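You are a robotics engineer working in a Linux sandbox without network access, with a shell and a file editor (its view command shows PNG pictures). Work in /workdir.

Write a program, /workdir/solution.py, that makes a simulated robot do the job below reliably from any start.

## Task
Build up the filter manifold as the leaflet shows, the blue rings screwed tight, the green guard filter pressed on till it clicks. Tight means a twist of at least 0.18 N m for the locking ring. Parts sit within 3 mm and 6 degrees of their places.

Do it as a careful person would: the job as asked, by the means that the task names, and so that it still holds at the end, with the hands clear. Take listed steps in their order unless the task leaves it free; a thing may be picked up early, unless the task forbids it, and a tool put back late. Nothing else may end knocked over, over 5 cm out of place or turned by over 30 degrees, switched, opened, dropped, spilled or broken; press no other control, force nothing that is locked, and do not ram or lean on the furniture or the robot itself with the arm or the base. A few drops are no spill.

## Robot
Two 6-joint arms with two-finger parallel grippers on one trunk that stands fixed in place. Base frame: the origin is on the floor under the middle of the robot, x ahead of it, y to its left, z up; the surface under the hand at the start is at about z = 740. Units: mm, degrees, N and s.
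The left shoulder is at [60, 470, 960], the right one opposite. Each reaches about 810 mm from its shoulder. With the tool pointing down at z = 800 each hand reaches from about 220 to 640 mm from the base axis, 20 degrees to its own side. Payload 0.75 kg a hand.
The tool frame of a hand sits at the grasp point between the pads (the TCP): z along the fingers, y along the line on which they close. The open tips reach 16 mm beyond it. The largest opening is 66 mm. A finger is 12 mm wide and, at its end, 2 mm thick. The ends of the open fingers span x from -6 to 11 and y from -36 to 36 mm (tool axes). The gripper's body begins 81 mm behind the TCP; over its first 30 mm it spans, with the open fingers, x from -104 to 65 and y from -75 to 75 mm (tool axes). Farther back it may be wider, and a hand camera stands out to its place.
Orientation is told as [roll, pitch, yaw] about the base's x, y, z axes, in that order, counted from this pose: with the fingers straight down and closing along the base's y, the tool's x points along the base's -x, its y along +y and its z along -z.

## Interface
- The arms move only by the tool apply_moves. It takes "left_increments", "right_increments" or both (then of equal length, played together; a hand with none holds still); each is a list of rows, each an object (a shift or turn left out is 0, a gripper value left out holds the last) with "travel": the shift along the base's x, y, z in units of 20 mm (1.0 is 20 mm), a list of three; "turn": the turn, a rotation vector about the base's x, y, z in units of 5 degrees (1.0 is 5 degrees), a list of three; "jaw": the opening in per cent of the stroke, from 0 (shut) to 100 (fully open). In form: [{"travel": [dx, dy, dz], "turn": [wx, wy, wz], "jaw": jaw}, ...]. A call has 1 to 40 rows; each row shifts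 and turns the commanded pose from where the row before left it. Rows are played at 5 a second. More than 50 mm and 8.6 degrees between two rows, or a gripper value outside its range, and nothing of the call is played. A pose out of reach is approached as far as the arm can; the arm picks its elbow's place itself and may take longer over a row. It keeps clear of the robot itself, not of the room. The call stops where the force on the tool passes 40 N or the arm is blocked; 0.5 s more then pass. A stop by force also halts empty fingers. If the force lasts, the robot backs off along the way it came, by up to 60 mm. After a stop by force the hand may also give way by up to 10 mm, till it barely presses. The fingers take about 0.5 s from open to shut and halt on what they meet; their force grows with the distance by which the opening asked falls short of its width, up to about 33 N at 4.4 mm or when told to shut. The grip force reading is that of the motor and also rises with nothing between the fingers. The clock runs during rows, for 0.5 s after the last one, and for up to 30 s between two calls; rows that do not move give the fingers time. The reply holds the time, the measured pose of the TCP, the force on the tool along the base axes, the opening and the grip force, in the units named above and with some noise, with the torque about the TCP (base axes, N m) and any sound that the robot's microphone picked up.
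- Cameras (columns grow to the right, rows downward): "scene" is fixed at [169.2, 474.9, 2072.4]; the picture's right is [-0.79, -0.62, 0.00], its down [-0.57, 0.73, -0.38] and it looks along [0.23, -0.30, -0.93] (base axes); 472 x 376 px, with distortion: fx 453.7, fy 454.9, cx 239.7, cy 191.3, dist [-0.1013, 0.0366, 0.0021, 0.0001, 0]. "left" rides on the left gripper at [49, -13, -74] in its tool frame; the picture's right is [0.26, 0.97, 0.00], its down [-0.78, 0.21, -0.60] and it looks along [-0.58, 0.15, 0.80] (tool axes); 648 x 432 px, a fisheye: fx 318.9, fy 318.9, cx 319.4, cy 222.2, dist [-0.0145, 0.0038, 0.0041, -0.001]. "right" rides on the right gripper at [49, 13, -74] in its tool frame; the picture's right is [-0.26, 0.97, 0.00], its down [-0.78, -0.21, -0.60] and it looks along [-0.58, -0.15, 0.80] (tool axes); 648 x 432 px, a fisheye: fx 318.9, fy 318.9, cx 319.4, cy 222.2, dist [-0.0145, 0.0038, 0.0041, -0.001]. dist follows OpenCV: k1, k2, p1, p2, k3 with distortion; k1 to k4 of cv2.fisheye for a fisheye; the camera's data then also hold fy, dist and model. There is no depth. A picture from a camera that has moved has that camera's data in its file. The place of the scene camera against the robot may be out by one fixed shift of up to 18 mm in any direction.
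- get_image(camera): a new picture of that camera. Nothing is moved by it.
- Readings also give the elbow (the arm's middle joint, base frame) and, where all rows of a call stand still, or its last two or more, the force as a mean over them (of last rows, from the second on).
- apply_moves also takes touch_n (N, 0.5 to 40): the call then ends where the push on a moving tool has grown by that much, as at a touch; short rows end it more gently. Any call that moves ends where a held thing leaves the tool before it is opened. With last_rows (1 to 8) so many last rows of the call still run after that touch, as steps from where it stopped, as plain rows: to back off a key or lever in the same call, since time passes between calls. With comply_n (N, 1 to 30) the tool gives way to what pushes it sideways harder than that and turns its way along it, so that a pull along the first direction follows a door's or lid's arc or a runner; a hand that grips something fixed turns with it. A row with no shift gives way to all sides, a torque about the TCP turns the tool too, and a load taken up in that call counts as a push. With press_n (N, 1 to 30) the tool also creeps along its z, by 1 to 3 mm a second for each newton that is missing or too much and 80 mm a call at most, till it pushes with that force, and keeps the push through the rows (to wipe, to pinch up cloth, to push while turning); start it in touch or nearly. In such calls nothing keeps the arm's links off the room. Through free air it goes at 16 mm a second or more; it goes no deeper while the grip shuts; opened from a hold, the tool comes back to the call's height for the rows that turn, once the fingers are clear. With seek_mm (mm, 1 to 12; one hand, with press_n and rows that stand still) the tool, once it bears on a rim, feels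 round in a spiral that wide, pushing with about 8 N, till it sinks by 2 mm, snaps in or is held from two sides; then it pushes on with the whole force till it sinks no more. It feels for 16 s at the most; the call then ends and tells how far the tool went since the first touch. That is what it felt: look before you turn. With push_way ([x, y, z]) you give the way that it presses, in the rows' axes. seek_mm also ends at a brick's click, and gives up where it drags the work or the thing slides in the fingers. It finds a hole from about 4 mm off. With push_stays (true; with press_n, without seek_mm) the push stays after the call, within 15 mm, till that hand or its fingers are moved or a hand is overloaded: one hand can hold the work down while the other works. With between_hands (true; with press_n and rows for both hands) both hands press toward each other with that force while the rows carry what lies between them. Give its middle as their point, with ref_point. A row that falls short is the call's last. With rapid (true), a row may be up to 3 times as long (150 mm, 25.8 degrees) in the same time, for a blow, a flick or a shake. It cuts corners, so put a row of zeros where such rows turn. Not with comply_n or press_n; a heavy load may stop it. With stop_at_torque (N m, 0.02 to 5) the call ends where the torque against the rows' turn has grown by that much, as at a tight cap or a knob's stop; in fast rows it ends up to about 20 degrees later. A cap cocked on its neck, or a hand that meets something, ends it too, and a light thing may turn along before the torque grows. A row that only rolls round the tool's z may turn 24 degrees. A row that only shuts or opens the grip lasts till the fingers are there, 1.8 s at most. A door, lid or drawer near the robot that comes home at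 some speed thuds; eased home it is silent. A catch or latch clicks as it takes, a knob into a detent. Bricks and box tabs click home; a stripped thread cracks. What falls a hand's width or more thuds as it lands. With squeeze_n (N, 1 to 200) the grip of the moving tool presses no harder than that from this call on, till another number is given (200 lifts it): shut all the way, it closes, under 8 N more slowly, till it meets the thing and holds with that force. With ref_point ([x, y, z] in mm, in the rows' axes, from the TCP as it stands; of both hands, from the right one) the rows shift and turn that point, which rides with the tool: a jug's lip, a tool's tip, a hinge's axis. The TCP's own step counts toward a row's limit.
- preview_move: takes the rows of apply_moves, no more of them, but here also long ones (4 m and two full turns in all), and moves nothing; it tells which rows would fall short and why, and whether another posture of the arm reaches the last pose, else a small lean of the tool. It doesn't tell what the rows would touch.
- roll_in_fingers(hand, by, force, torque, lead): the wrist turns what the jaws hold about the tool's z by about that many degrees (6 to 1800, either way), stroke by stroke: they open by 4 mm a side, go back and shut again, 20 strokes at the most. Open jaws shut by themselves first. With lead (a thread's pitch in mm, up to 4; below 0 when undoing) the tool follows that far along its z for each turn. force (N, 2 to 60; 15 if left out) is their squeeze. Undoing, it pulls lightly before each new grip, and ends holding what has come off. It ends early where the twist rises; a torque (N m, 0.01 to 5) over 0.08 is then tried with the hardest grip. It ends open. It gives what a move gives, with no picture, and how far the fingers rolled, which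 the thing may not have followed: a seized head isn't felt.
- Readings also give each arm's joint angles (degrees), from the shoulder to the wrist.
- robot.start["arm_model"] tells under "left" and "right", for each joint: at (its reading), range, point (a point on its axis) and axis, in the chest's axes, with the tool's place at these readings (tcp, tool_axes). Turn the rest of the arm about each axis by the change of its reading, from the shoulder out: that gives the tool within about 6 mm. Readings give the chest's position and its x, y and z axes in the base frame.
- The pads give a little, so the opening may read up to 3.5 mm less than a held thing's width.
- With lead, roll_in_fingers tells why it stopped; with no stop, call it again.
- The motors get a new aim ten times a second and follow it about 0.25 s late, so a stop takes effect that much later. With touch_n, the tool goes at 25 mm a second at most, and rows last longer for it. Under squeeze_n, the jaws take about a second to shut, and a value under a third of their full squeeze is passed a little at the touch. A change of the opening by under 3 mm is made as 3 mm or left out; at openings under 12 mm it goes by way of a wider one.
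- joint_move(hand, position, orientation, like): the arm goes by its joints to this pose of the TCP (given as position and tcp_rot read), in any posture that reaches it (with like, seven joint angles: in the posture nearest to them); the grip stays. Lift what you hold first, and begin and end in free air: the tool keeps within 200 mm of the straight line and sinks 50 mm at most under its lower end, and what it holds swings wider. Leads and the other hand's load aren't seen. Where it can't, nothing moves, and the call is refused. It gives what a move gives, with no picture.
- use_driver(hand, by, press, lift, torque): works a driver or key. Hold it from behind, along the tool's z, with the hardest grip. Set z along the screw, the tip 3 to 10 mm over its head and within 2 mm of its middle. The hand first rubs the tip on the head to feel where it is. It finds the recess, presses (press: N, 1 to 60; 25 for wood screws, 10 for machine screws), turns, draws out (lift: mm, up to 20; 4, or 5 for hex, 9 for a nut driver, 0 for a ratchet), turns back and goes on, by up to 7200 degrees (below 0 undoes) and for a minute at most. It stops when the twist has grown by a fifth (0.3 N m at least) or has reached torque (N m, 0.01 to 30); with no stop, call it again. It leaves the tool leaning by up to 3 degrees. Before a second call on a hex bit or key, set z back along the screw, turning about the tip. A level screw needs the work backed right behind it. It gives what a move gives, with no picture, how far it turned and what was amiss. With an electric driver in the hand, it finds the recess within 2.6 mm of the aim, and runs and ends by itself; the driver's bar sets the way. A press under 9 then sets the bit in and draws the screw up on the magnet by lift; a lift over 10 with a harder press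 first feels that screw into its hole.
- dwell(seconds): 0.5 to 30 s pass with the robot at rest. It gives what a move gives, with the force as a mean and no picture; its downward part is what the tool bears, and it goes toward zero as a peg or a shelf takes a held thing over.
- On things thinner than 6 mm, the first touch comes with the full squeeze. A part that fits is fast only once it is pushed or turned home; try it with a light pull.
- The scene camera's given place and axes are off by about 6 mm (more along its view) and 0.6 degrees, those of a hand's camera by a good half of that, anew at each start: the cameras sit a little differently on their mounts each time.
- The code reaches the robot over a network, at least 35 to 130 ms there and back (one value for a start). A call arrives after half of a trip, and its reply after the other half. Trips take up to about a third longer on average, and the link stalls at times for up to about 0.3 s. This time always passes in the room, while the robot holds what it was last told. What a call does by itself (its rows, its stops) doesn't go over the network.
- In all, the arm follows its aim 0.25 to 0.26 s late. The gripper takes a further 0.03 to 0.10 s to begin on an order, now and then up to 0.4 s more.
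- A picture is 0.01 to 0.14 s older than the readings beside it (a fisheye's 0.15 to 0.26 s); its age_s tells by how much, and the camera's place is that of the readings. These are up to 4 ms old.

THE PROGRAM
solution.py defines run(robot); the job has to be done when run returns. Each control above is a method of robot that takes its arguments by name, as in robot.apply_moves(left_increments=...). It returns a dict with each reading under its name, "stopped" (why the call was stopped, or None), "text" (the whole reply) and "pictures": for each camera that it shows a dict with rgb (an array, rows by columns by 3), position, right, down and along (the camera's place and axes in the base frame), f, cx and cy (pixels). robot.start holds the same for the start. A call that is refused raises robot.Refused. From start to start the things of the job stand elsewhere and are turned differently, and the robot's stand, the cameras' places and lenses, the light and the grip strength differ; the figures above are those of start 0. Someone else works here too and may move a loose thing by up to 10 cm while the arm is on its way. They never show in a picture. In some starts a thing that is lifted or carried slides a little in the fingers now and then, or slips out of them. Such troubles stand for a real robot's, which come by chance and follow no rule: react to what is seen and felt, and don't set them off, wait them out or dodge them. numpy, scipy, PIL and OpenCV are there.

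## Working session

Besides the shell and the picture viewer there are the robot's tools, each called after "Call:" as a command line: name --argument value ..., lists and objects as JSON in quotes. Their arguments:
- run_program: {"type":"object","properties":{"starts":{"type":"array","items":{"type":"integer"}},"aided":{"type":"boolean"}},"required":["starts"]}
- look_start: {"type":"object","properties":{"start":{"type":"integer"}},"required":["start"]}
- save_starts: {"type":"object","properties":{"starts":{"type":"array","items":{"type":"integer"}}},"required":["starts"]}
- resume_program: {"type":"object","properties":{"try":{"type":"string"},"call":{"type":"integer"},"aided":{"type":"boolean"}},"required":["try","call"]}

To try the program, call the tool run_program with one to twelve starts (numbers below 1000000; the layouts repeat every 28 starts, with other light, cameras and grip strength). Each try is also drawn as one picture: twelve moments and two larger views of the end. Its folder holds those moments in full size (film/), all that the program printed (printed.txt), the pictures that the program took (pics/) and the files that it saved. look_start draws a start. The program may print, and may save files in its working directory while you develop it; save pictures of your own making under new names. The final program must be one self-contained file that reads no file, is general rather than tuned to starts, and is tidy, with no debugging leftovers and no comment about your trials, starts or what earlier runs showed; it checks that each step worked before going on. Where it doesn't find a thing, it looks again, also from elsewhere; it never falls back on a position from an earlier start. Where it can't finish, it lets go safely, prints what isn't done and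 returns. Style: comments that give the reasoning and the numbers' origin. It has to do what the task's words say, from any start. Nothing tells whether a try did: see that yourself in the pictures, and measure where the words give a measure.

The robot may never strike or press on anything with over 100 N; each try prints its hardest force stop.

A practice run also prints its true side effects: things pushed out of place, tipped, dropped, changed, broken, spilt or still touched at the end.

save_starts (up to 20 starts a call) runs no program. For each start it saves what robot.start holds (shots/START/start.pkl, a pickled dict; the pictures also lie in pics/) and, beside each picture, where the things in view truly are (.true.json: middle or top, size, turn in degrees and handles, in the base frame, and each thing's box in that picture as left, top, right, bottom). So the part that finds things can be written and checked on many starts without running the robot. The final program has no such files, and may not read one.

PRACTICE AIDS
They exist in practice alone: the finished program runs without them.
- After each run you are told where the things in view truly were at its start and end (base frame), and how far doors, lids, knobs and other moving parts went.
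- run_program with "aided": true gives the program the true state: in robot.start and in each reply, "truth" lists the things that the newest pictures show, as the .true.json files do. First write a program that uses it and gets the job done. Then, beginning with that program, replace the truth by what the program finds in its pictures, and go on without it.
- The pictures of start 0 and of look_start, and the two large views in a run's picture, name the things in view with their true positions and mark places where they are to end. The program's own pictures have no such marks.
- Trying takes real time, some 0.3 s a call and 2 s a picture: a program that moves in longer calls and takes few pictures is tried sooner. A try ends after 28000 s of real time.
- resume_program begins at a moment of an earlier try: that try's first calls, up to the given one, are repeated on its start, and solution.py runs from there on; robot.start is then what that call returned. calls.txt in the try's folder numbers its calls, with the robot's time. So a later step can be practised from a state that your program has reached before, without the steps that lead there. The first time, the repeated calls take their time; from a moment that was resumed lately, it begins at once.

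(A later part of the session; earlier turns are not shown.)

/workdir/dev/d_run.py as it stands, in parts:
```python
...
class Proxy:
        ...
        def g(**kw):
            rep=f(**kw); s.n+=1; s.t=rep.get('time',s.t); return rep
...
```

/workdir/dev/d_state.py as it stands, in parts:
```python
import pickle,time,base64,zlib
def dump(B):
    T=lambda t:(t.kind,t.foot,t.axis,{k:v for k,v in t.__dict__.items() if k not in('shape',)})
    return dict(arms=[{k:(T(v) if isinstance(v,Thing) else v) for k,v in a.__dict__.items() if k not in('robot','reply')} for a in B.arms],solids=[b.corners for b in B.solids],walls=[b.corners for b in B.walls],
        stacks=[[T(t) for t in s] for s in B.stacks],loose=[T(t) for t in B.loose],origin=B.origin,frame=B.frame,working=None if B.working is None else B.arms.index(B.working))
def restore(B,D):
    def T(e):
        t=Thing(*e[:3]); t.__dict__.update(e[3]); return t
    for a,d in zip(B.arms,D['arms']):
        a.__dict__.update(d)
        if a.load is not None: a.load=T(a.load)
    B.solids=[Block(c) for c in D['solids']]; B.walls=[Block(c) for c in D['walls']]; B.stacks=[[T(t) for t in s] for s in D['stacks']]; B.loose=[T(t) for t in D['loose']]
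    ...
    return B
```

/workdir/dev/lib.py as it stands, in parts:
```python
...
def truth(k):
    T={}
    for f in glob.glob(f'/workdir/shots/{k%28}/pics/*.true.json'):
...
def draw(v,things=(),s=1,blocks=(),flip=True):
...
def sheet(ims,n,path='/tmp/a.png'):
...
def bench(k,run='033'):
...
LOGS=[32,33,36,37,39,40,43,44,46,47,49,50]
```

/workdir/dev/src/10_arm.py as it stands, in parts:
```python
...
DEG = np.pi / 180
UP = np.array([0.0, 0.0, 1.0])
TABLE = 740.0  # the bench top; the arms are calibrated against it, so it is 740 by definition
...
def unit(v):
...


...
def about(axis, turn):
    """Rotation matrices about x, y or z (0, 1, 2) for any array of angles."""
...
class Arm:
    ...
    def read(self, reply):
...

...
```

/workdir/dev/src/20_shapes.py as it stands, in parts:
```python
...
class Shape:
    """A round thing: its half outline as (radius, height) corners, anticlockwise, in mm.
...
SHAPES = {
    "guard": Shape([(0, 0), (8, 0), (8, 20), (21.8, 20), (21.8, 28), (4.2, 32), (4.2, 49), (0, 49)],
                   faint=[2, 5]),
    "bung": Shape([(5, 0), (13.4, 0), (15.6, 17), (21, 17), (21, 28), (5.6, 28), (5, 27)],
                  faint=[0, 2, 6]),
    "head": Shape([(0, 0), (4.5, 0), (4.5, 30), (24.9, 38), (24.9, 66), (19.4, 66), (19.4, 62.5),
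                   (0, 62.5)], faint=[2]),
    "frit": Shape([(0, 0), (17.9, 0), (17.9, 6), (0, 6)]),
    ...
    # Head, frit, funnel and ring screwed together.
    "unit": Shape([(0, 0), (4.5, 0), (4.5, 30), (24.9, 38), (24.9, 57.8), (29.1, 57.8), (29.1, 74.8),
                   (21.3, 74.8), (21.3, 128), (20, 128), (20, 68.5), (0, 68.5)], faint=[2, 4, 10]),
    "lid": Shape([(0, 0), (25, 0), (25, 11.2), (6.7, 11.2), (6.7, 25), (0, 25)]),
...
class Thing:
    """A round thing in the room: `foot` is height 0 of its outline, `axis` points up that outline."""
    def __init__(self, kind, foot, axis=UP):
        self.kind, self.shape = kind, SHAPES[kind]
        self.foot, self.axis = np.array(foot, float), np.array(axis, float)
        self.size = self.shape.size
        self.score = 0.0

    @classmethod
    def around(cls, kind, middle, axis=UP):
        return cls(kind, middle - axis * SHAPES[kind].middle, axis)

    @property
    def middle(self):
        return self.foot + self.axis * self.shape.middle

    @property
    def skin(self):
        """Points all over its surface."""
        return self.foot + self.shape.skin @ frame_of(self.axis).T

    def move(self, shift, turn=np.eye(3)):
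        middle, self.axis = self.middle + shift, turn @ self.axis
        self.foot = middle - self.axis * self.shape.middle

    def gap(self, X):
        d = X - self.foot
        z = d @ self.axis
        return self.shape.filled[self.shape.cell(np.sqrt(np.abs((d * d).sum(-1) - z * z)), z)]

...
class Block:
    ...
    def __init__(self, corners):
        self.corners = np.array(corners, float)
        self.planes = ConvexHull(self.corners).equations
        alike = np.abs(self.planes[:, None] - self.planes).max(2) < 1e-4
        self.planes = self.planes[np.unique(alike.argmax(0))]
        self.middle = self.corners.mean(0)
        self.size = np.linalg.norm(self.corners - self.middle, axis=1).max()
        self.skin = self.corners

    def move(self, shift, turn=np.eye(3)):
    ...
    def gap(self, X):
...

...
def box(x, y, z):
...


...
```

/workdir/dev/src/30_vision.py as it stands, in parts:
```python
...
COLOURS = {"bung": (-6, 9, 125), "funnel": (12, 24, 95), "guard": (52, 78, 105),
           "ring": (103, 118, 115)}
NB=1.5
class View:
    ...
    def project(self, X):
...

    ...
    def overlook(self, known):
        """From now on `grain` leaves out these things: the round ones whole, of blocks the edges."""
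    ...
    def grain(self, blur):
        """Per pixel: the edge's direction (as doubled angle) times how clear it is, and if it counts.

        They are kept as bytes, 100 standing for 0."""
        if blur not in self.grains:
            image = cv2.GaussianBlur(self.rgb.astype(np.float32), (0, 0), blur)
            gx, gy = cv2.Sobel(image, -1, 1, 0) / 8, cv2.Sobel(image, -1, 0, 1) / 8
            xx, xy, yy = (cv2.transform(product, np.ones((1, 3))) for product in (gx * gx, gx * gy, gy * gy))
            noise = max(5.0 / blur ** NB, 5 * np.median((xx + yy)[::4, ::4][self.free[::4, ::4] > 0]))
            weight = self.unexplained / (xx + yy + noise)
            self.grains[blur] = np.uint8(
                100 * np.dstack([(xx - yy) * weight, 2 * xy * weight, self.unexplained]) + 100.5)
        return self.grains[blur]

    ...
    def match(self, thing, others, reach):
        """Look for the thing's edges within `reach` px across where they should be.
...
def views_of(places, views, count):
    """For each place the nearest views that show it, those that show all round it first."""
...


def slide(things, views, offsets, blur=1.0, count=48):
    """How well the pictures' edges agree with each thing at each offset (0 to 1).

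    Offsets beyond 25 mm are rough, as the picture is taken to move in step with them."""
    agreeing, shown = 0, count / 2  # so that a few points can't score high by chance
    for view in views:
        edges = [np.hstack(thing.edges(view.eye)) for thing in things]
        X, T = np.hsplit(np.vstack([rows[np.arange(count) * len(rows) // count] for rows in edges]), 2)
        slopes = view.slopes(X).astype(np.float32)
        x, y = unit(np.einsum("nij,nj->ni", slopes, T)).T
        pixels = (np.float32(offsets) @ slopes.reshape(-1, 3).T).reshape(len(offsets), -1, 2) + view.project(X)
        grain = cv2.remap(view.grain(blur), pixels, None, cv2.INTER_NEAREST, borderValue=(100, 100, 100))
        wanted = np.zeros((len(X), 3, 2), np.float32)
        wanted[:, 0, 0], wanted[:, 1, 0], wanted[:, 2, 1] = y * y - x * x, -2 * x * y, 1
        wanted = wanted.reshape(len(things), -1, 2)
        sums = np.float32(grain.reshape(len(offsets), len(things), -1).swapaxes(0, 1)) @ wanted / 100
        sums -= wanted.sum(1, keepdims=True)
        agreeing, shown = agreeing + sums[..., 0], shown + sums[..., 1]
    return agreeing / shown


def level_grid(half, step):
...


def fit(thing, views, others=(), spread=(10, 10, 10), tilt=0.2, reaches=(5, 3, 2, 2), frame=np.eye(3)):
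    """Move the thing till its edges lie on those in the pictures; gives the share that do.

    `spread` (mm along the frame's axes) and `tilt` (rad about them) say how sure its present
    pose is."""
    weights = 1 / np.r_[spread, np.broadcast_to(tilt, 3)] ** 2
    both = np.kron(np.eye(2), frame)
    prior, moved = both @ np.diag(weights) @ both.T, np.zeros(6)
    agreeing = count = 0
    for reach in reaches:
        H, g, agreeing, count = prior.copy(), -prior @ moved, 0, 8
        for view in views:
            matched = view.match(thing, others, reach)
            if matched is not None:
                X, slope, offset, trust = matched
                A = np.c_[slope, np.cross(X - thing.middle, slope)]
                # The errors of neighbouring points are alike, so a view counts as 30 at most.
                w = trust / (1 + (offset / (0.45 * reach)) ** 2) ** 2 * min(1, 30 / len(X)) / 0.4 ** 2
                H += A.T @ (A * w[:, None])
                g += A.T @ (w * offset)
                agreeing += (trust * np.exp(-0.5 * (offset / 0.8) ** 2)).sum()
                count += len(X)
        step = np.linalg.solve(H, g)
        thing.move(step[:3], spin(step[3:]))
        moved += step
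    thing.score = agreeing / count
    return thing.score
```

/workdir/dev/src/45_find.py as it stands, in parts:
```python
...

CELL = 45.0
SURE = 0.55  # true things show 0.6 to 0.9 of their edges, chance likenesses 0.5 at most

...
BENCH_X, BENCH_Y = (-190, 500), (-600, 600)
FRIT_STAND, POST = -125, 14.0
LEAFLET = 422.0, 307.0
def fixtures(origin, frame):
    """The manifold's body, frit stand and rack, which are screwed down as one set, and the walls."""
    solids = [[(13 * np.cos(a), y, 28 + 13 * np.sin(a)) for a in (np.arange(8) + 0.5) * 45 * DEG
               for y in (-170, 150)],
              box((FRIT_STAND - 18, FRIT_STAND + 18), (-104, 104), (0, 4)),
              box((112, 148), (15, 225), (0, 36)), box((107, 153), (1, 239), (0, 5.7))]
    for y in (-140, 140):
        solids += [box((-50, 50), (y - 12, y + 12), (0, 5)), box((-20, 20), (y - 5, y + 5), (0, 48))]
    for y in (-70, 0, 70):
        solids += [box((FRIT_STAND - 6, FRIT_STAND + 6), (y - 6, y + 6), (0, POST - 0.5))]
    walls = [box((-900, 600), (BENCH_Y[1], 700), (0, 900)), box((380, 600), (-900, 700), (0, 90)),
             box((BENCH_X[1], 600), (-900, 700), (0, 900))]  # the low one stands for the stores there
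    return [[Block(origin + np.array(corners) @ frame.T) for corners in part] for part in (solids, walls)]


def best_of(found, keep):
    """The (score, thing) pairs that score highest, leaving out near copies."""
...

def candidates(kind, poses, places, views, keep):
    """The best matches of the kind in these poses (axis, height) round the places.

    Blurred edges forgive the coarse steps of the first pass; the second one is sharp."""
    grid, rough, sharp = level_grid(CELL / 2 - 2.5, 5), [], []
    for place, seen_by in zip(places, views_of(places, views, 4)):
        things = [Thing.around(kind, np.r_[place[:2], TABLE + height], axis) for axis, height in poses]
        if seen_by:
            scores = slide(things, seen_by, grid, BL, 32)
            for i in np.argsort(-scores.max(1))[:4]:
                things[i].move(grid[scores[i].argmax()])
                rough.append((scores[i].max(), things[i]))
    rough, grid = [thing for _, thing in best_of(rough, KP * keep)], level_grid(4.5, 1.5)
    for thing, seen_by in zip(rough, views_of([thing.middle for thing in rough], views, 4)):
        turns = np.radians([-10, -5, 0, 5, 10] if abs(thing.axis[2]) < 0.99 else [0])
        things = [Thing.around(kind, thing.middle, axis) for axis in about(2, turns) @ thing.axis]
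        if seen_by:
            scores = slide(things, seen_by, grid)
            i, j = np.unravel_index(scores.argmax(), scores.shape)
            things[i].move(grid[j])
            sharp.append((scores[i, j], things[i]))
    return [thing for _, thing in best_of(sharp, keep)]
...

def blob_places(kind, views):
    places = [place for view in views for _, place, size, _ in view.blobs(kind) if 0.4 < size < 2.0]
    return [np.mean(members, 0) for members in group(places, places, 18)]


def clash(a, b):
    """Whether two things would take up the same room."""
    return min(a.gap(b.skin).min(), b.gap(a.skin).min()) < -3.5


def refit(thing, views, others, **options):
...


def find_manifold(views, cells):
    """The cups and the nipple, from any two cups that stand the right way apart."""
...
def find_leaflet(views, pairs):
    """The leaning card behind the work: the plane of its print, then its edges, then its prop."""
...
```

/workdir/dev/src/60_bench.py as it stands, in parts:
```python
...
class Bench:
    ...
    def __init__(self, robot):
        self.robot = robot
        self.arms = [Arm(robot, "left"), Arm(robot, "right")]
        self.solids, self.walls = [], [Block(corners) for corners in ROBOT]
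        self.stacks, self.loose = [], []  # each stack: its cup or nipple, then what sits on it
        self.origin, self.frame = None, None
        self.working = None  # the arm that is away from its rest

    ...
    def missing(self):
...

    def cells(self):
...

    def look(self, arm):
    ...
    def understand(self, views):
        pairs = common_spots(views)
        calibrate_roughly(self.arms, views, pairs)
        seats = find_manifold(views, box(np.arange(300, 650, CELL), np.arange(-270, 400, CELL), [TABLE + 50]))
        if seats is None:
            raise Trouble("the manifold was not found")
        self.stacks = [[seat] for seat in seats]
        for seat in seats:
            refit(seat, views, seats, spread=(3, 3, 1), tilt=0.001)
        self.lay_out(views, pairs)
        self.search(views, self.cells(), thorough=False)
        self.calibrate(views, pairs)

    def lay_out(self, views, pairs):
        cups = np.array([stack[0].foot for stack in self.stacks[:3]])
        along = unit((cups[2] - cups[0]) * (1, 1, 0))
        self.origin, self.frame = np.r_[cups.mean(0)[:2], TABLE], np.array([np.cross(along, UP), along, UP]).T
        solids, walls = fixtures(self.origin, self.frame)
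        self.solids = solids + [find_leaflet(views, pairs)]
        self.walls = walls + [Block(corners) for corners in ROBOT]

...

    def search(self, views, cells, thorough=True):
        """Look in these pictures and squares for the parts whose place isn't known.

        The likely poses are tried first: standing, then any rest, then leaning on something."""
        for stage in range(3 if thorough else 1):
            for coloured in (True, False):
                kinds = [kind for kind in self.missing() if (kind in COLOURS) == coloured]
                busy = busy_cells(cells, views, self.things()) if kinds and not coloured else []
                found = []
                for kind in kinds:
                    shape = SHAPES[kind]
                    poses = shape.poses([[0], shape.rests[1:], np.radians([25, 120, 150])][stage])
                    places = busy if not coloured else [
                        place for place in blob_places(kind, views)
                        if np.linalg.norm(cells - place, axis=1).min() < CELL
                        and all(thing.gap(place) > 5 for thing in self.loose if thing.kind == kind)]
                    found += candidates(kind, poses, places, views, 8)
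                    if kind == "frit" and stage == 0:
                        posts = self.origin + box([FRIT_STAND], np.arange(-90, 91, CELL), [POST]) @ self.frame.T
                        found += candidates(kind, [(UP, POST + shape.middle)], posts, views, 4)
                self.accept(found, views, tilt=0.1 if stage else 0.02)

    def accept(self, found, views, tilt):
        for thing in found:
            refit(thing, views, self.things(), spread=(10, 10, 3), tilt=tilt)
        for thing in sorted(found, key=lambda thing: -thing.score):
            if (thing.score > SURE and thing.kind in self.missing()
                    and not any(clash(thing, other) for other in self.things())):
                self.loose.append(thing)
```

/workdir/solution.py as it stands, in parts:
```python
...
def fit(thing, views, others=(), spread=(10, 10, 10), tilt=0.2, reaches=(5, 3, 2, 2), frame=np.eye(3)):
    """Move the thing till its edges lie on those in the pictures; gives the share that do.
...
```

```bash
cd /workdir; python3 - <<'E'
import re
def sub(f,a,b):
    s=open(f).read(); assert s.count(a)==1,(f,a,s.count(a)); open(f,'w').write(s.replace(a,b))
f='dev/src/30_vision.py'
sub(f,'NB=1.5\n',''); sub(f,'blur ** NB','blur ** 1.5')
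sub(f,'    thing.score = agreeing / count\n','    thing.score, thing.seen = agreeing / count, count - 8\n')
f='dev/src/20_shapes.py'
sub(f,'        self.score = 0.0\n','        self.score, self.seen = 0.0, 0  # of its last fit: the share of edge points met, and their number\n')
sub(f,'''    def move(self, shift, turn=np.eye(3)):
        middle, self.axis''','''    @property
    def bulk(self):
        """The same without a thin stem, which may stand in a hole."""
        return self.skin[np.hypot(*self.shape.skin.T[:2]) > 6]

    def move(self, shift, turn=np.eye(3)):
        middle, self.axis''')
sub(f,'        self.skin = self.corners\n','        self.skin = self.bulk = self.corners\n')
f='dev/src/45_find.py'
s=open(f).read()
a=s.index('def candidates'); b=s.index('def blob_places')
s=s[:a]+'''def candidates(kind, poses, places, views, keep, known=()):
    """The best matches of the kind in these poses (axis, height) round the places.

    Blurred edges forgive the coarse steps of the first pass; the second one is sharp."""
    grid, rough, sharp = level_grid(CELL / 2 - 2.5, 5), [], []
    models = [Thing.around(kind, UP * (TABLE + height), axis) for axis, height in poses]
    probes = np.array([bulk[np.arange(10) * len(bulk) // 10] for bulk in (model.bulk for model in models)])
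    for place, seen_by in zip(places, views_of(places, views, 4)):
        if seen_by:
            things = [Thing(kind, model.foot + place * (1, 1, 0), model.axis) for model in models]
            scores = slide(things, seen_by, grid, BLUR, 32)
            for other in known:
                if other.gap(things[0].middle) < things[0].size + CELL / 2:
                    scores *= other.gap(probes[:, None] + grid[:, None] + place * (1, 1, 0)).min(-1) > -5
            for i in np.argsort(-scores.max(1))[:4]:
                things[i].move(grid[scores[i].argmax()])
                rough.append((scores[i].max(), things[i]))
    rough, grid = [thing for _, thing in best_of(rough, 12 * keep)], level_grid(4.5, 1.5)
    for thing, seen_by in zip(rough, views_of([thing.middle for thing in rough], views, 4)):
        turns = np.radians([-10, -5, 0, 5, 10] if abs(thing.axis[2]) < 0.99 else [0])
        things = [Thing.around(kind, thing.middle, axis) for axis in about(2, turns) @ thing.axis]
        if seen_by:
            scores = slide(things, seen_by, grid)
            i, j = np.unravel_index(scores.argmax(), scores.shape)
            things[i].move(grid[j])
            sharp.append((scores[i, j], things[i]))
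    return [thing for _, thing in best_of(sharp, keep)]


def busy_cells(cells, views):
    """Those squares of the bench that show edges which no known thing accounts for."""
    grid = level_grid(CELL / 2 + 10, 3)

    def share(view, cell):
        grain = cv2.remap(view.grain(BLUR), view.project(cell + grid)[None], None, cv2.INTER_NEAREST,
                          borderValue=(100, 100, 100))[0] / 100 - 1
        return (np.hypot(grain[:, 0], grain[:, 1]) > 0.6).sum() / (grain[:, 2].sum() + 50)

    return [cell for cell, seen_by in zip(cells, views_of(cells, views, 4))
            if seen_by and np.median([share(view, cell) for view in seen_by]) > 0.02]


'''+s[b:]
s=s.replace('CELL = 45.0\n','CELL, BLUR = 45.0, 1.3  # the search goes by squares of so many mm, at first on edges blurred by so many px\n')
s=s.replace("return min(a.gap(b.skin).min(), b.gap(a.skin).min()) < -3.5","return b.gap(a.bulk).min() < -3.5 or (isinstance(b, Thing) and a.gap(b.bulk).min() < -3.5)")
open(f,'w').write(s)
f='dev/src/60_bench.py'
s=open(f).read()
a=s.index('    def search(')
s=s[:a]+'''    def search(self, views, cells, thorough=True):
        """Look in these pictures and squares for the parts whose place isn't known.

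        The likely poses are tried first: standing, then any rest, then leaning on something."""
        for stage, coloured in itertools.product(range(3 if thorough else 1), (True, False)):
            kinds, found = [kind for kind in self.missing() if (kind in COLOURS) == coloured], []
            if not kinds:
                continue
            for view in views:
                view.overlook(self.things())
            places = [] if coloured else busy_cells(cells, views)
            for kind in kinds:
                shape = SHAPES[kind]
                poses = shape.poses([[0], shape.rests[1:], np.radians([25, 120, 150])][stage])
                poses += [(UP, shape.middle + RACK_FLOOR)] * (stage == 1)
                if coloured:
                    places = [place for place in blob_places(kind, views)
                              if np.linalg.norm(cells - place, axis=1).min() < CELL
                              and all(thing.gap(place) > 5 for thing in self.loose if thing.kind == kind)]
                found += candidates(kind, poses, places, views, 10, self.things())
                if kind == "frit":
                    posts = self.origin + box([FRIT_STAND], np.arange(-90, 91, CELL), [POST]) @ self.frame.T
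                    poses = [(axis, height + (POST, 0, 4)[stage]) for axis, height in poses]
                    found += candidates(kind, poses, posts, views, 5)
            self.accept(found, views, tilt=0.1 if stage else 0.02)

    def accept(self, found, views, tilt):
        for thing in found:
            refit(thing, views, self.things(), spread=(10, 10, 3), tilt=tilt)
        for thing in sorted(found, key=lambda thing: -thing.score):
            if (thing.score > SURE and thing.kind in self.missing()
                    and not any(clash(thing, other) for other in self.things())):
                self.loose.append(thing)
'''
s=s.replace('''        seats = find_manifold(''','''        for view in views:
            view.overlook([])
        seats = find_manifold(''')
s=s.replace('''        self.solids = solids + [find_leaflet(views, pairs)]''','''        for view in views:
            view.overlook([])
        self.solids = solids + [find_leaflet(views, pairs)]''')
open(f,'w').write(s)
sub('dev/src/45_find.py','FRIT_STAND, POST = -125, 14.0','FRIT_STAND, POST, RACK_FLOOR = -125, 14.0, 5.7')
sub('dev/src/45_find.py','(1, 239), (0, 5.7))','(1, 239), (0, RACK_FLOOR))')
E
cat > /tmp/o.py <<'E'
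exec(open('/workdir/dev/lib.py').read())
for k in eval(sys.argv[1]):
    B,views=bench(k); t0=time.process_time(); B.loose=[]
    B.search(views,B.cells()); T=truth(k); out=[]
    for t in B.loose:
        d=min([np.linalg.norm(t.middle-c) for n,c,tl in T if n==t.kind]+[999])
        if t.kind not in('ring','guard') and (d>9 or t.score<.62 or t.axis[2]<.99): out.append('%s d%.0f s%.2f tilt%.0f'%(t.kind,d,t.score,np.arccos(t.axis[2])/DEG))
    print(k,'%.0f s'%(time.process_time()-t0),'MISSING',B.missing(),*out,sep=' | ',flush=True)
E
export OMP_NUM_THREADS=1 OPENBLAS_NUM_THREADS=1; python3 /tmp/o.py 'LOGS[:6]' > /tmp/o1.txt 2>&1 & python3 /tmp/o.py 'LOGS[6:]'; wait; cat /tmp/o1.txt
```

```text
43 | 18 s | MISSING | {} | head d36 s0.68 tilt89
44 | 14 s | MISSING | {} | head d4 s0.78 tilt90 | head d5 s0.73 tilt90
46 | 35 s | MISSING | {'head': 1} | head d1 s0.66 tilt62 | frit d1 s0.64 tilt27
47 | 23 s | MISSING | {'frit': 1} | frit d3 s0.61 tilt1 | head d5 s0.72 tilt62
49 | 15 s | MISSING | {} | head d4 s0.62 tilt90
50 | 15 s | MISSING | {}
32 | 10 s | MISSING | {}
33 | 6 s | MISSING | {} | frit d5 s0.57 tilt3
36 | 15 s | MISSING | {} | head d4 s0.77 tilt180 | head d6 s0.73 tilt179
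37 | 13 s | MISSING | {} | head d2 s0.75 tilt179
39 | 13 s | MISSING | {} | head d34 s0.70 tilt89
40 | 14 s | MISSING | {} | frit d2 s0.57 tilt0 | head d2 s0.77 tilt62
```

```bash
cd /workdir; cat > /tmp/o2.py <<'E'
exec(open('/workdir/dev/lib.py').read())
ims=[]
for k,kind in [(43,'head'),(39,'head'),(46,'head'),(47,'frit')]:
    B,views=bench(k); B.loose=[]
    B.search(views,B.cells()); 
    for n,c,tl in truth(k):
        if n==kind and min(np.linalg.norm(t.middle-c) for t in B.loose if t.kind==kind)>9:
            print(k,n,c,tl,[(t.middle,t.axis) for t in B.loose if t.kind==kind])
            for v in views_of([c],views,4)[0]:
                im=draw(v,B.loose,s=3,flip=False); u=(v.project(c)*3).astype(int); im=cv2.copyMakeBorder(im,150,150,150,150,0)
                im=im[u[1]:u[1]+300,u[0]:u[0]+300].copy(); cv2.putText(im,str(k),(3,14),0,.5,(0,255,0),1); ims.append(im)
sheet(ims,4)
E
export OMP_NUM_THREADS=1 OPENBLAS_NUM_THREADS=1; python3 /tmp/o2.py
```

```text
43 head [451. 197. 765.] 90 [(array([ 383.74, -104.69,  773.15]), array([ 0.01, -0.01,  1.  ])), (array([297.54, 393.09, 773.39]), array([0.  , 0.01, 1.  ])), (array([416.46, 205.43, 764.85]), array([ 0.97, -0.23,  0.02]))]
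39 head [508. 106. 765.] 90 [(array([415.63, 422.12, 772.9 ]), array([0.  , 0.01, 1.  ])), (array([631.22, 331.4 , 772.49]), array([0.01, 0.  , 1.  ])), (array([474.24, 102.01, 764.26]), array([1.  , 0.05, 0.02]))]
46 head [555. 382. 773.] 0 [(array([454.52,   0.06, 773.06]), array([ 0.01, -0.  ,  1.  ])), (array([470.07, 113.44, 759.57]), array([-0.84, -0.28,  0.47]))]
47 frit [314. -25. 757.] 0 [(array([311.  , 115.46, 757.3 ]), array([-0.  ,  0.01,  1.  ])), (array([311.45,  45.19, 757.32]), array([0.  , 0.02, 1.  ]))]
```

View /tmp/a.png

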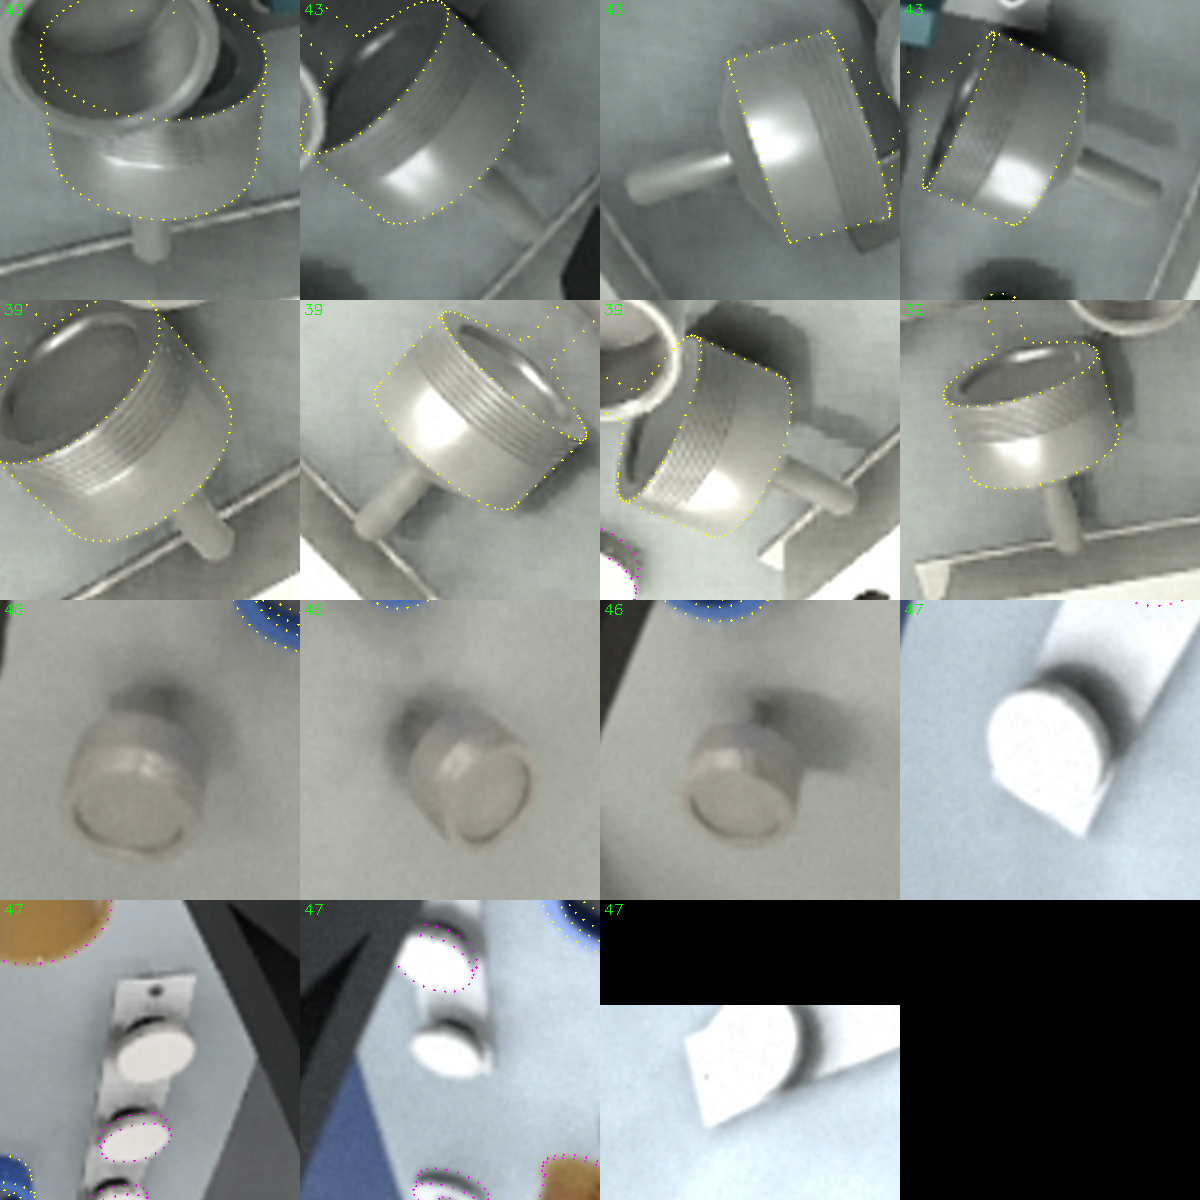

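```bash
cd /workdir; python3 - <<'E'
def sub(f,a,b):
    s=open(f).read(); assert s.count(a)==1,(f,a,s.count(a)); open(f,'w').write(s.replace(a,b))
sub('dev/src/20_shapes.py','''    def gap(self, X):
        d = X - self.foot''','''    def flipped(self):
        """Its likeness end for end, the widest part staying where it is."""
        r, z = self.shape.outline.T
        wide = z[r > 0.8 * r.max()]
        return Thing(self.kind, self.foot + self.axis * (wide.min() + wide.max()), -self.axis)

    def gap(self, X):
        d = X - self.foot''')
E
cat > /tmp/o2.py <<'E'
exec(open('/workdir/dev/lib.py').read())
import copy
for k in LOGS:
    B,views=bench(k); out=collections.defaultdict(list)
    for n,c,tl in truth(k):
        if n in('head','frit') and not tl and min(np.linalg.norm(t.middle-c) for t in B.loose)>12: 
            t=Thing.around(n,c.astype(float)); vs=views_of([c],views,4)[0]; g=level_grid(9,1); t.move(g[slide([t],vs,g)[0].argmax()]); refit(t,views,B.things(),spread=(5,5,2),tilt=.02)
            print('   ',k,n,c,'%.2f'%t.score,[round(fit(copy.copy(t),[v],B.things(),spread=(2,2,.5),tilt=.01),2).item() for v in vs])
    for t in B.loose:
        if t.kind in('ring','funnel'):
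            f=t.flipped(); o=B.things(t); refit(f,views,o,spread=(10,10,3),tilt=.02); refit(t,views,o,spread=(10,10,3),tilt=.02); out[t.kind].append('%.2f/%.2f'%(t.score,f.score))
    print(k,dict(out))
for k,foot,ax in[(43,[416.46,205.43,764.85],[.97,-.23,.02]),(39,[474.24,102.01,764.26],[1,.05,.02])]:
    B,views=bench(k); t=Thing.around('head',np.array(foot),unit(np.array(ax))); f=t.flipped()
    print(k,[(refit(x,views,B.things(),spread=(10,10,3),tilt=.1),x.middle) for x in(t,f)])
E
export OMP_NUM_THREADS=1 OPENBLAS_NUM_THREADS=1; python3 /tmp/o2.py
```

```text
32 {'ring': ['0.81/0.51', '0.79/0.52', '0.78/0.49'], 'funnel': ['0.76/0.30', '0.78/0.28', '0.74/0.41']}
33 {'ring': ['0.81/0.51', '0.76/0.48', '0.79/0.48'], 'funnel': ['0.77/0.42', '0.77/0.30', '0.76/0.35']}
36 {'ring': ['0.84/0.50', '0.84/0.52', '0.82/0.51'], 'funnel': ['0.78/0.34', '0.79/0.37', '0.82/0.25']}Traceback (most recent call last):
  File "/tmp/o2.py", line 7, in <module>
    t=Thing.around(n,c.astype(float)); vs=views_of([c],views,4)[0]; g=level_grid(9,1); t.move(g[slide([t],vs,g)[0].argmax()]); refit(t,views,B.things(),spread=(5,5,2),tilt=.02)
                                                                                                ~~~~~^^^^^^^^^^
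  File "/workdir/dev/src/30_vision.py", line 173, in slide
    grain = cv2.remap(view.grain(blur), pixels, None, cv2.INTER_NEAREST, borderValue=(100, 100, 100))
                      ~~~~~~~~~~^^^^^^
  File "/workdir/dev/src/30_vision.py", line 92, in grain
    weight = self.unexplained / (xx + yy + noise)
             ~~~~~~~~~~~~~~~~~^~~~~~~~~~~~~~~~~~~
TypeError: unsupported operand type(s) for /: 'NoneType' and 'float'
```

```bash
cd /workdir; sed -i 's/B,views=bench(k); out=/B,views=bench(k); [v.overlook([]) for v in views]; out=/; s/^for k in LOGS:/for k in LOGS[3:]:/' /tmp/o2.py; export OMP_NUM_THREADS=1 OPENBLAS_NUM_THREADS=1; python3 /tmp/o2.py
```

```text
    37 frit [314. -25. 757.] 0.68 [0.67, 0.55, 0.64, 0.52]
37 {'ring': ['0.82/0.53', '0.80/0.53', '0.84/0.46'], 'funnel': ['0.75/0.29', '0.75/0.40', '0.75/0.30']}
39 {'ring': ['0.84/0.52', '0.85/0.54', '0.84/0.46'], 'funnel': ['0.79/0.37', '0.79/0.34', '0.81/0.42']}
40 {'ring': ['0.83/0.50', '0.84/0.54', '0.83/0.51'], 'funnel': ['0.78/0.29', '0.77/0.44', '0.76/0.39']}
43 {'ring': ['0.85/0.52', '0.82/0.51', '0.81/0.54'], 'funnel': ['0.76/0.30', '0.76/0.44', '0.83/0.29']}
    44 head [569. 247. 779.] 0.80 [0.78, 0.78, 0.8, 0.82]
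44 {'ring': ['0.86/0.50', '0.83/0.53', '0.83/0.49'], 'funnel': ['0.78/0.33', '0.79/0.41', '0.77/0.42']}
    46 head [555. 382. 773.] 0.54 [0.5, 0.53, 0.51]
46 {'funnel': ['0.82/0.29', '0.79/0.42', '0.78/0.37'], 'ring': ['0.80/0.53', '0.80/0.50', '0.79/0.50']}
47 {'ring': ['0.79/0.51', '0.83/0.45', '0.80/0.51'], 'funnel': ['0.77/0.44', '0.74/0.37', '0.73/0.33']}
49 {'ring': ['0.83/0.50', '0.83/0.50', '0.81/0.51'], 'funnel': ['0.75/0.30', '0.74/0.27', '0.75/0.27']}
    50 head [496. 147. 779.] 0.73 [0.71, 0.7, 0.76, 0.6]
50 {'ring': ['0.84/0.52', '0.84/0.47', '0.82/0.49'], 'funnel': ['0.75/0.35', '0.79/0.32', '0.82/0.34']}
43 [(np.float64(0.6810709130283779), array([416.48, 205.41, 764.84])), (np.float64(0.6460727161674669), array([453.54, 196.87, 765.2 ]))]
39 [(np.float64(0.6943942332143394), array([474.26, 102.06, 764.23])), (np.float64(0.6936856641068153), array([512.02, 103.67, 764.7 ]))]
```

```bash
cd /workdir; cat > /tmp/o2.py <<'E'
exec(open('/workdir/dev/lib.py').read())
ims=[]
for k,foot,ax in[(43,[416.46,205.43,764.85],[.97,-.23,.02]),(39,[474.24,102.01,764.26],[1,.05,.02])]:
    B,views=bench(k); t=Thing.around('head',np.array(foot),unit(np.array(ax))); f=t.flipped(); refit(f,views,B.things(),spread=(10,10,3),tilt=.1)
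    for v in views_of([f.middle],views,4)[0][1:]:
        im=cv2.resize(v.rgb[...,::-1],None,fx=4,fy=4,interpolation=cv2.INTER_CUBIC); X,sl,off,tr=v.match(f,B.things(),2)
        for u,o,w in zip(v.project(X),off,tr): cv2.circle(im,tuple(np.round(((u+.5)*4-.5)*16).astype(int)),20,(0,255,0) if w*np.exp(-.5*(o/.8)**2)>.5 else (0,0,255),-1,shift=4)
        u=(v.project(f.middle+f.axis*5)*4).astype(int); im=cv2.copyMakeBorder(im,200,200,200,200,0)
        ims.append(im[u[1]:u[1]+400,u[0]:u[0]+400].copy())
sheet(ims,3)
E
export OMP_NUM_THREADS=1 OPENBLAS_NUM_THREADS=1; python3 /tmp/o2.py
```

```text
(no output)
```

View /tmp/a.png

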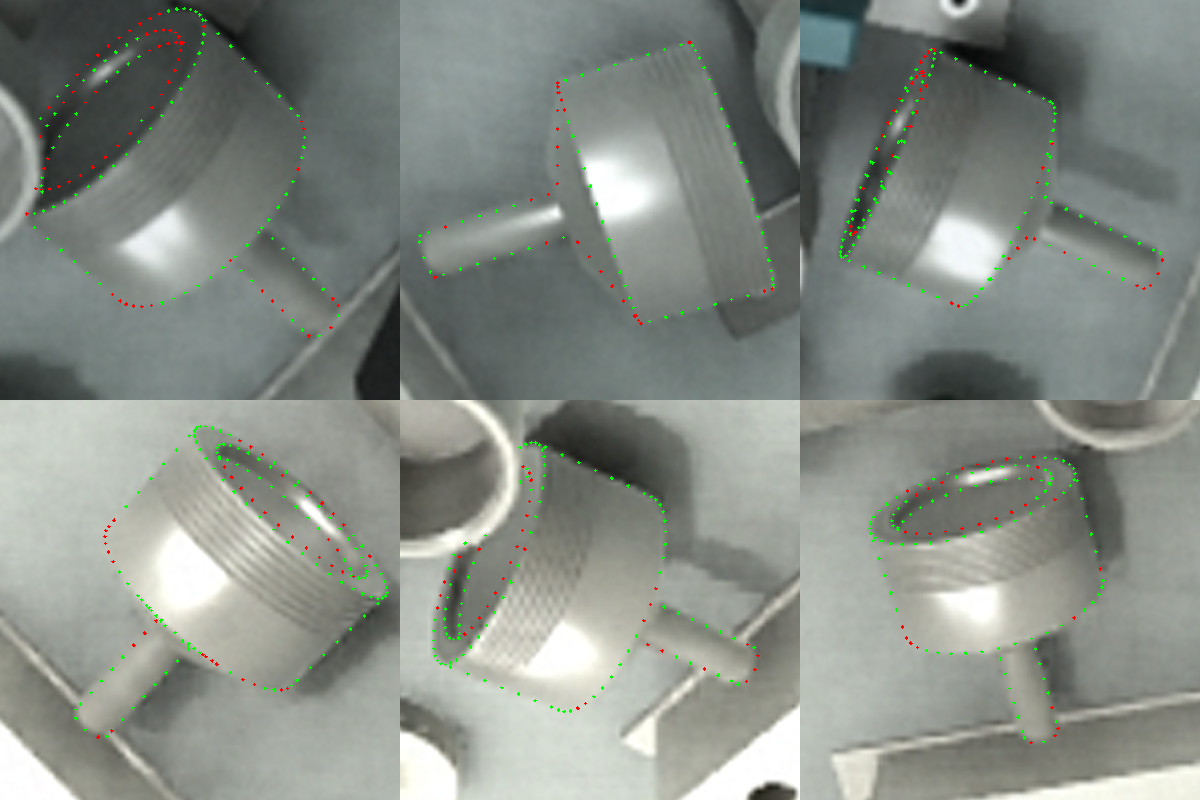

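```bash
cd /workdir; python3 - <<'E'
def sub(f,a,b):
    s=open(f).read(); assert s.count(a)==1,(f,a,s.count(a)); open(f,'w').write(s.replace(a,b))
f='dev/src/20_shapes.py'
sub(f,'''Shape([(0, 0), (4.5, 0), (4.5, 30), (24.9, 38), (24.9, 66), (19.4, 66), (19.4, 62.5),
                   (0, 62.5)], faint=[2]),''','''Shape([(0, 0), (4.5, 0), (4.5, 31.7), (10.3, 31.7), (24.9, 38), (24.9, 66), (19.4, 66),
                   (19.4, 62.5), (0, 62.5)], faint=[2]),''')
sub(f,'''Shape([(0, 0), (4.5, 0), (4.5, 30), (24.9, 38), (24.9, 57.8), (29.1, 57.8), (29.1, 74.8),
                   (21.3, 74.8), (21.3, 128), (20, 128), (20, 68.5), (0, 68.5)], faint=[2, 4, 10]),''','''Shape([(0, 0), (4.5, 0), (4.5, 31.7), (10.3, 31.7), (24.9, 38), (24.9, 57.8), (29.1, 57.8),
                   (29.1, 74.8), (21.3, 74.8), (21.3, 128), (20, 128), (20, 68.5), (0, 68.5)],
                  faint=[2, 5, 11]),''')
sub(f,'''        """The same without a thin stem, which may stand in a hole."""
        return self.skin[np.hypot(*self.shape.skin.T[:2]) > 6]''','''        """The same without an upright stem, which may stand in a hole of the rack."""
        return self.skin[(np.hypot(*self.shape.skin.T[:2]) > 6) | (self.axis[2] < 0.9)]''')
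f='dev/src/60_bench.py'
sub(f,'''        for thing in found:
            refit(thing, views, self.things(), spread=(10, 10, 3), tilt=tilt)
''','''        for thing in list(found):
            refit(thing, views, self.things(), spread=(10, 10, 3), tilt=tilt)
            if thing.score > 0.4 and thing.kind != "frit":  # a barrel looks alike from both ends
                found.append(thing.flipped())
                refit(found[-1], views, self.things(), spread=(10, 10, 3), tilt=tilt)
''')
E
cat > /tmp/o2.py <<'E'
exec(open('/workdir/dev/lib.py').read())
for k in eval(sys.argv[1]):
    B,views=bench(k); t0=time.process_time(); B.loose=[]
    B.search(views,B.cells()); T=truth(k); out=[]
    for t in B.loose:
        d=min([np.linalg.norm(t.middle-c) for n,c,tl in T if n==t.kind]+[999])
        if t.kind not in('ring','guard') and (d>9 or t.score<.62 or t.axis[2]<.99) or t.kind=='head':
            f=t.flipped(); refit(f,views,B.things(t),spread=(10,10,3),tilt=.1)
            out.append('%s d%.0f %.2f/%.2f n%d/%d t%.0f'%(t.kind[0],d,t.score,f.score,t.seen,f.seen,np.arccos(t.axis[2])/DEG))
    print(k,'%.0f s'%(time.process_time()-t0),B.missing(),*out,sep=' | ',flush=True)
E
export OMP_NUM_THREADS=1 OPENBLAS_NUM_THREADS=1; python3 /tmp/o2.py 'LOGS[:6]' > /tmp/o1.txt 2>&1 & python3 /tmp/o2.py 'LOGS[6:]'; wait; cat /tmp/o1.txt
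```

```text
43 | 19 s | {} | l d13 0.84/0.83 n234/308 t179 | h d2 0.79/0.57 n758/678 t1 | h d3 0.71/0.51 n334/296 t1 | h d3 0.64/0.64 n779/439 t91
44 | 15 s | {} | l d15 0.82/0.79 n368/493 t180 | h d4 0.80/0.55 n666/658 t1 | h d4 0.71/0.52 n572/726 t91 | h d5 0.65/0.48 n513/565 t90
46 | 36 s | {'head': 1} | l d14 0.86/0.83 n340/446 t180 | h d1 0.74/0.56 n744/685 t0 | h d1 0.66/0.51 n737/632 t62 | f d1 0.64/0.66 n128/128 t27
47 | 31 s | {'frit': 1} | l d13 0.84/0.81 n385/501 t180 | l d13 0.83/0.81 n248/331 t180 | l d13 0.81/0.81 n190/276 t180 | h d3 0.75/0.54 n744/700 t1 | h d6 0.70/0.51 n703/644 t1 | f d3 0.61/0.62 n161/161 t1 | h d5 0.66/0.48 n571/688 t62
49 | 14 s | {} | l d14 0.84/0.80 n288/440 t180 | l d14 0.82/0.81 n303/432 t179 | h d4 0.72/0.50 n684/635 t1 | h d4 0.72/0.53 n428/429 t1 | h d4 0.58/0.47 n635/564 t90
50 | 16 s | {} | l d14 0.84/0.82 n351/471 t180 | l d14 0.82/0.82 n262/301 t180 | h d4 0.73/0.48 n694/642 t1 | h d3 0.67/0.48 n712/583 t1 | h d3 0.72/0.50 n741/712 t0
32 | 10 s | {} | l d14 0.88/0.79 n136/232 t180 | l d13 0.82/0.79 n154/204 t180 | h d3 0.72/0.58 n713/617 t1 | h d3 0.71/0.52 n782/661 t0 | h d3 0.63/0.45 n510/442 t0
33 | 7 s | {} | l d13 0.84/0.81 n134/187 t180 | l d14 0.80/0.80 n329/453 t180 | h d3 0.75/0.58 n730/647 t0 | h d3 0.73/0.54 n810/713 t0 | h d3 0.69/0.49 n698/606 t1 | f d5 0.57/0.65 n111/109 t3
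36 | 15 s | {} | l d14 0.87/0.82 n177/144 t180 | h d2 0.72/0.49 n709/621 t1 | h d4 0.69/0.46 n563/640 t180 | h d6 0.66/0.49 n522/617 t179
37 | 16 s | {} | l d13 0.82/0.79 n229/342 t180 | l d13 0.82/0.78 n147/218 t179 | l d13 0.80/0.79 n273/353 t180 | h d1 0.74/0.53 n692/603 t1 | h d1 0.73/0.56 n746/660 t1 | h d2 0.67/0.48 n555/597 t179
39 | 19 s | {} | l d14 0.89/0.84 n319/445 t180 | l d14 0.87/0.85 n260/416 t180 | h d5 0.80/0.54 n518/317 t0 | h d6 0.76/0.56 n527/471 t1 | h d5 0.69/0.64 n844/542 t90
40 | 19 s | {} | l d13 0.87/0.85 n326/411 t180 | l d13 0.82/0.81 n364/480 t180 | h d2 0.73/0.52 n605/544 t1 | h d2 0.70/0.54 n451/324 t0 | f d2 0.57/0.68 n194/194 t0 | h d2 0.70/0.50 n467/705 t63
```

```bash
cd /workdir; python3 - <<'E'
f='dev/src/60_bench.py'
s=open(f).read()
a=s.index('    def accept(')
s=s[:a]+'''    def accept(self, found, views, tilt, least=SURE):
        """Fit these guesses to the pictures and keep the good ones; the rest may be worth a closer look."""
        fitted = []
        for thing, seen_by in zip(found, views_of([thing.middle for thing in found], views, 6)):
            options = dict(views=seen_by, others=self.things(), spread=(10, 10, 3), tilt=tilt)
            if fit(thing, **options) > 0.3:
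                # A barrel looks alike from both ends: the rival with more edges beyond chance wins.
                rivals = [thing] if thing.kind == "frit" else [thing, thing.flipped()]
                fitted.append(max(rivals, key=lambda rival: (fit(rival, **options) - 0.35) * rival.seen))
        for thing in sorted(fitted, key=lambda thing: -thing.score):
            if thing.kind in self.missing() and not any(clash(thing, other) for other in self.things()):
                (self.loose if thing.score > least else self.doubtful).append(thing)
'''
s=s.replace("        self.origin, self.frame = None, None\n","        self.doubtful = []\n        self.origin, self.frame = None, None\n")
open(f,'w').write(s)
E
cat > /tmp/o2.py <<'E'
exec(open('/workdir/dev/lib.py').read())
for k in eval(sys.argv[1]):
    B,views=bench(k); t0=time.process_time(); B.loose=[]
    B.search(views,B.cells()); T=truth(k); out=[]
    D=lambda t:min([np.linalg.norm(t.middle-c) for n,c,tl in T if n==t.kind]+[999])
    for t in B.loose:
        if t.kind not in('ring','guard') and (D(t)>9 or t.score<.62) or t.axis[2]<.99:
            out.append('%s d%.0f %.2f t%.0f'%(t.kind[0],D(t),t.score,np.arccos(t.axis[2])/DEG))
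    print(k,'%.0f s'%(time.process_time()-t0),B.missing(),*out,[('%.2f d%.0f'%(s,D(t))) for s,t in best_of([(t.score,t) for t in B.doubtful if t.kind in B.missing()],5)],sep=' | ',flush=True)
E
export OMP_NUM_THREADS=1 OPENBLAS_NUM_THREADS=1; python3 /tmp/o2.py 'LOGS[:6]' > /tmp/o1.txt 2>&1 & python3 /tmp/o2.py 'LOGS[6:]'; wait; cat /tmp/o1.txt
```

```text
43 | 20 s | {} | h d2 0.63 t91 | []
44 | 21 s | {} | h d4 0.71 t91 | h d5 0.66 t90 | []
46 | 27 s | {'head': 1} | f d8 0.56 t3 | h d2 0.67 t63 | ['0.54 d3', '0.41 d11', '0.35 d209', '0.35 d197']
47 | 18 s | {} | f d2 0.62 t1 | f d2 0.58 t1 | h d5 0.67 t62 | []
49 | 15 s | {} | h d4 0.59 t90 | []
50 | 15 s | {} | []
32 | 9 s | {} | []
33 | 8 s | {} | f d5 0.60 t5 | []
36 | 17 s | {} | h d4 0.69 t180 | h d6 0.66 t179 | []
37 | 17 s | {} | h d2 0.67 t179 | []
39 | 19 s | {} | h d5 0.69 t90 | []
40 | 20 s | {} | h d2 0.70 t63 | []
```

```bash
cd /workdir; ls runs/030_start0 | head -20; ls runs | tr '\n' ' '; tail -c 2500 runs/030_start0/printed.txt; sed -n '240,262p' runs/030_start0/calls.txt | cut -c1-160
```

```text
calls.txt
film
film.png
pics
printed.txt
solution.py
003_start3 004_start13 005_start0 006_start0 007_start0 008_start0 009_start0 010_start0 011_start0 011_start31 011_start35 011_start41 012_start0 012_start29 012_start34 012_start35 013_start0 014_start0 015_start0 016_start0 017_start0 018_start0 019_start0 020_start0 021_start0 022_start0 023_start0 023_start29 023_start34 024_start0 025_start0 026_start0 027_start0 028_start0 029_start0 030_start0 031_start0 032_start0 033_start32 033_start33 033_start36 033_start37 033_start39 033_start40 033_start43 033_start44 033_start46 033_start47 033_start49 033_start50 0, 95.0, 800.0] 163.0 0 | ring [489.0, 95.0, 852.0] -118.0 0
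10 0 off [ 1.9 -0.3 -2.3] F [2.  0.6 4.4] T [0.16, -0.12, 0.01] lag [-0.4, 0.19, 0.74, 1.23, -0.6, -0.23] w 57.8 None None
10 -45 off [-0.1 -2.3 -2.2] F [-14.5   0.4   1.2] T [-0.09, -0.33, 0.03] lag [-0.3, -0.7, 2.41, 1.33, -2.81, 0.11] w 57.8 None None
    funnel [489.0, 96.0, 881.0] 92.0 0 | head [489.0, 96.0, 817.0] 134.0 0 | bung [489.0, 95.0, 800.0] 163.0 0 | ring [489.0, 96.0, 851.0] 153.0 0
11 0 off [ 0.7 -0.3 -5.5] F [5.1 0.2 3. ] T [0.34, 0.19, -0.02] lag [-0.44, -0.51, 1.56, 1.36, -1.64, -0.57] w 58.0 None None
11 -45 off [ 0.2 -2.3 -4.8] F [-15.9  -0.5   0.6] T [-0.09, -0.23, 0.04] lag [-0.2, -1.48, 3.5, 1.02, -3.68, 0.1] w 58.0 None None
    funnel [488.0, 95.0, 881.0] 46.0 0 | head [489.0, 95.0, 817.0] 92.0 0 | bung [489.0, 95.0, 800.0] 163.0 0 | ring [489.0, 95.0, 851.0] 63.0 0
12 0 off [ 3.  -0.8 -0.9] F [2.3 1.4 7.5] T [0.21, 0.05, -0.05] lag [-0.3, -0.18, 1.85, 1.08, -1.58, -0.35] w 58.0 None None
12 -45 off [ 0.8 -1.5 -1.4] F [-14.1  -0.5   1.4] T [-0.1, -0.29, 0.05] lag [-0.47, -0.81, 2.89, 1.57, -3.16, -0.37] w 58.0 None None
    funnel [490.0, 95.0, 881.0] 23.0 0 | head [489.0, 95.0, 817.0] 70.0 0 | bung [488.0, 95.0, 800.0] 160.0 0 | ring [489.0, 95.0, 851.0] -27.0 0
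13 0 off [ 1.4 -1.4 -5.6] F [11.8  0.3  4.9] T [0.35, 0.14, -0.04] lag [-0.26, -0.23, 1.1, 1.16, -0.98, -0.55] w 58.0 None None
13 -45 off [-0.6 -2.5 -5.3] F [-14.7  -0.9  -1. ] T [-0.14, -0.3, 0.04] lag [-0.28, -1.11, 2.79, 1.33, -3.21, -0.25] w 58.0 None None
    funnel [489.0, 96.0, 881.0] -18.0 0 | head [489.0, 96.0, 817.0] 30.0 0 | bung [489.0, 96.0, 800.0] 156.0 0 | ring [489.0, 96.0, 851.0] -117.0 0
14 0 off [ 2.6  0.4 -2.5] F [-1.9  0.1  4.9] T [0.08, -0.08, 0.04] lag [-0.48, 0.01, 1.29, 1.26, -1.07, -0.32] w 58.2 None None
14 -45 off [ 1.4 -1.4 -2.5] F [-12.9   0.6   1.5] T [-0.09, -0.22, 0.05] lag [-0.46, -0.71, 2.56, 1.54, -2.65, -0.32] w 58.2 None None
    funnel [489.0, 95.0, 881.0] -104.0 0 | head [489.0, 94.0, 817.0] -55.0 0 | bung [488.0, 95.0, 800.0] 155.0 0 | ring [489.0, 94.0, 850.0] 153.0 0
15 0 off [ 2.  -0.6 -5.8] F [11.  -0.2  4.2] T [0.17, 0.14, 0.0] lag [-0.31, -0.25, 1.21, 1.05, -0.96, 0.03] w 58.0 None None
15 -45 off [-0.5 -2.7 -5.6] F [-16.4  -0.    0.3] T [-0.09, -0.24, 0.07] lag [-0.28, -1.0, 2.63, 1.38, -3.04, -0.09] w 58.0 None None
    funnel [489.0, 96.0, 881.0] 166.0 0 | head [489.0, 96.0, 817.0] -145.0 0 | bung [488.0, 96.0, 800.0] 149.0 0 | ring [489.0, 96.0, 850.0] 63.0 0
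240 341.1 s dwell
241 341.2 s get_image
242 343.8 s apply_moves
243 344.6 s apply_moves
244 346.2 s apply_moves
245 346.2 s get_image
246 350.6 s apply_moves
247 352.1 s apply_moves
248 354.7 s apply_moves
249 357.3 s apply_moves
250 358.2 s apply_moves
251 359.6 s apply_moves
252 359.7 s get_image
253 364.1 s apply_moves
254 365.6 s apply_moves
255 368.1 s apply_moves
256 370.7 s apply_moves
257 371.5 s apply_moves
258 372.9 s apply_moves
259 372.9 s get_image
260 377.3 s apply_moves
261 378.8 s apply_moves
262 381.4 s apply_moves
```

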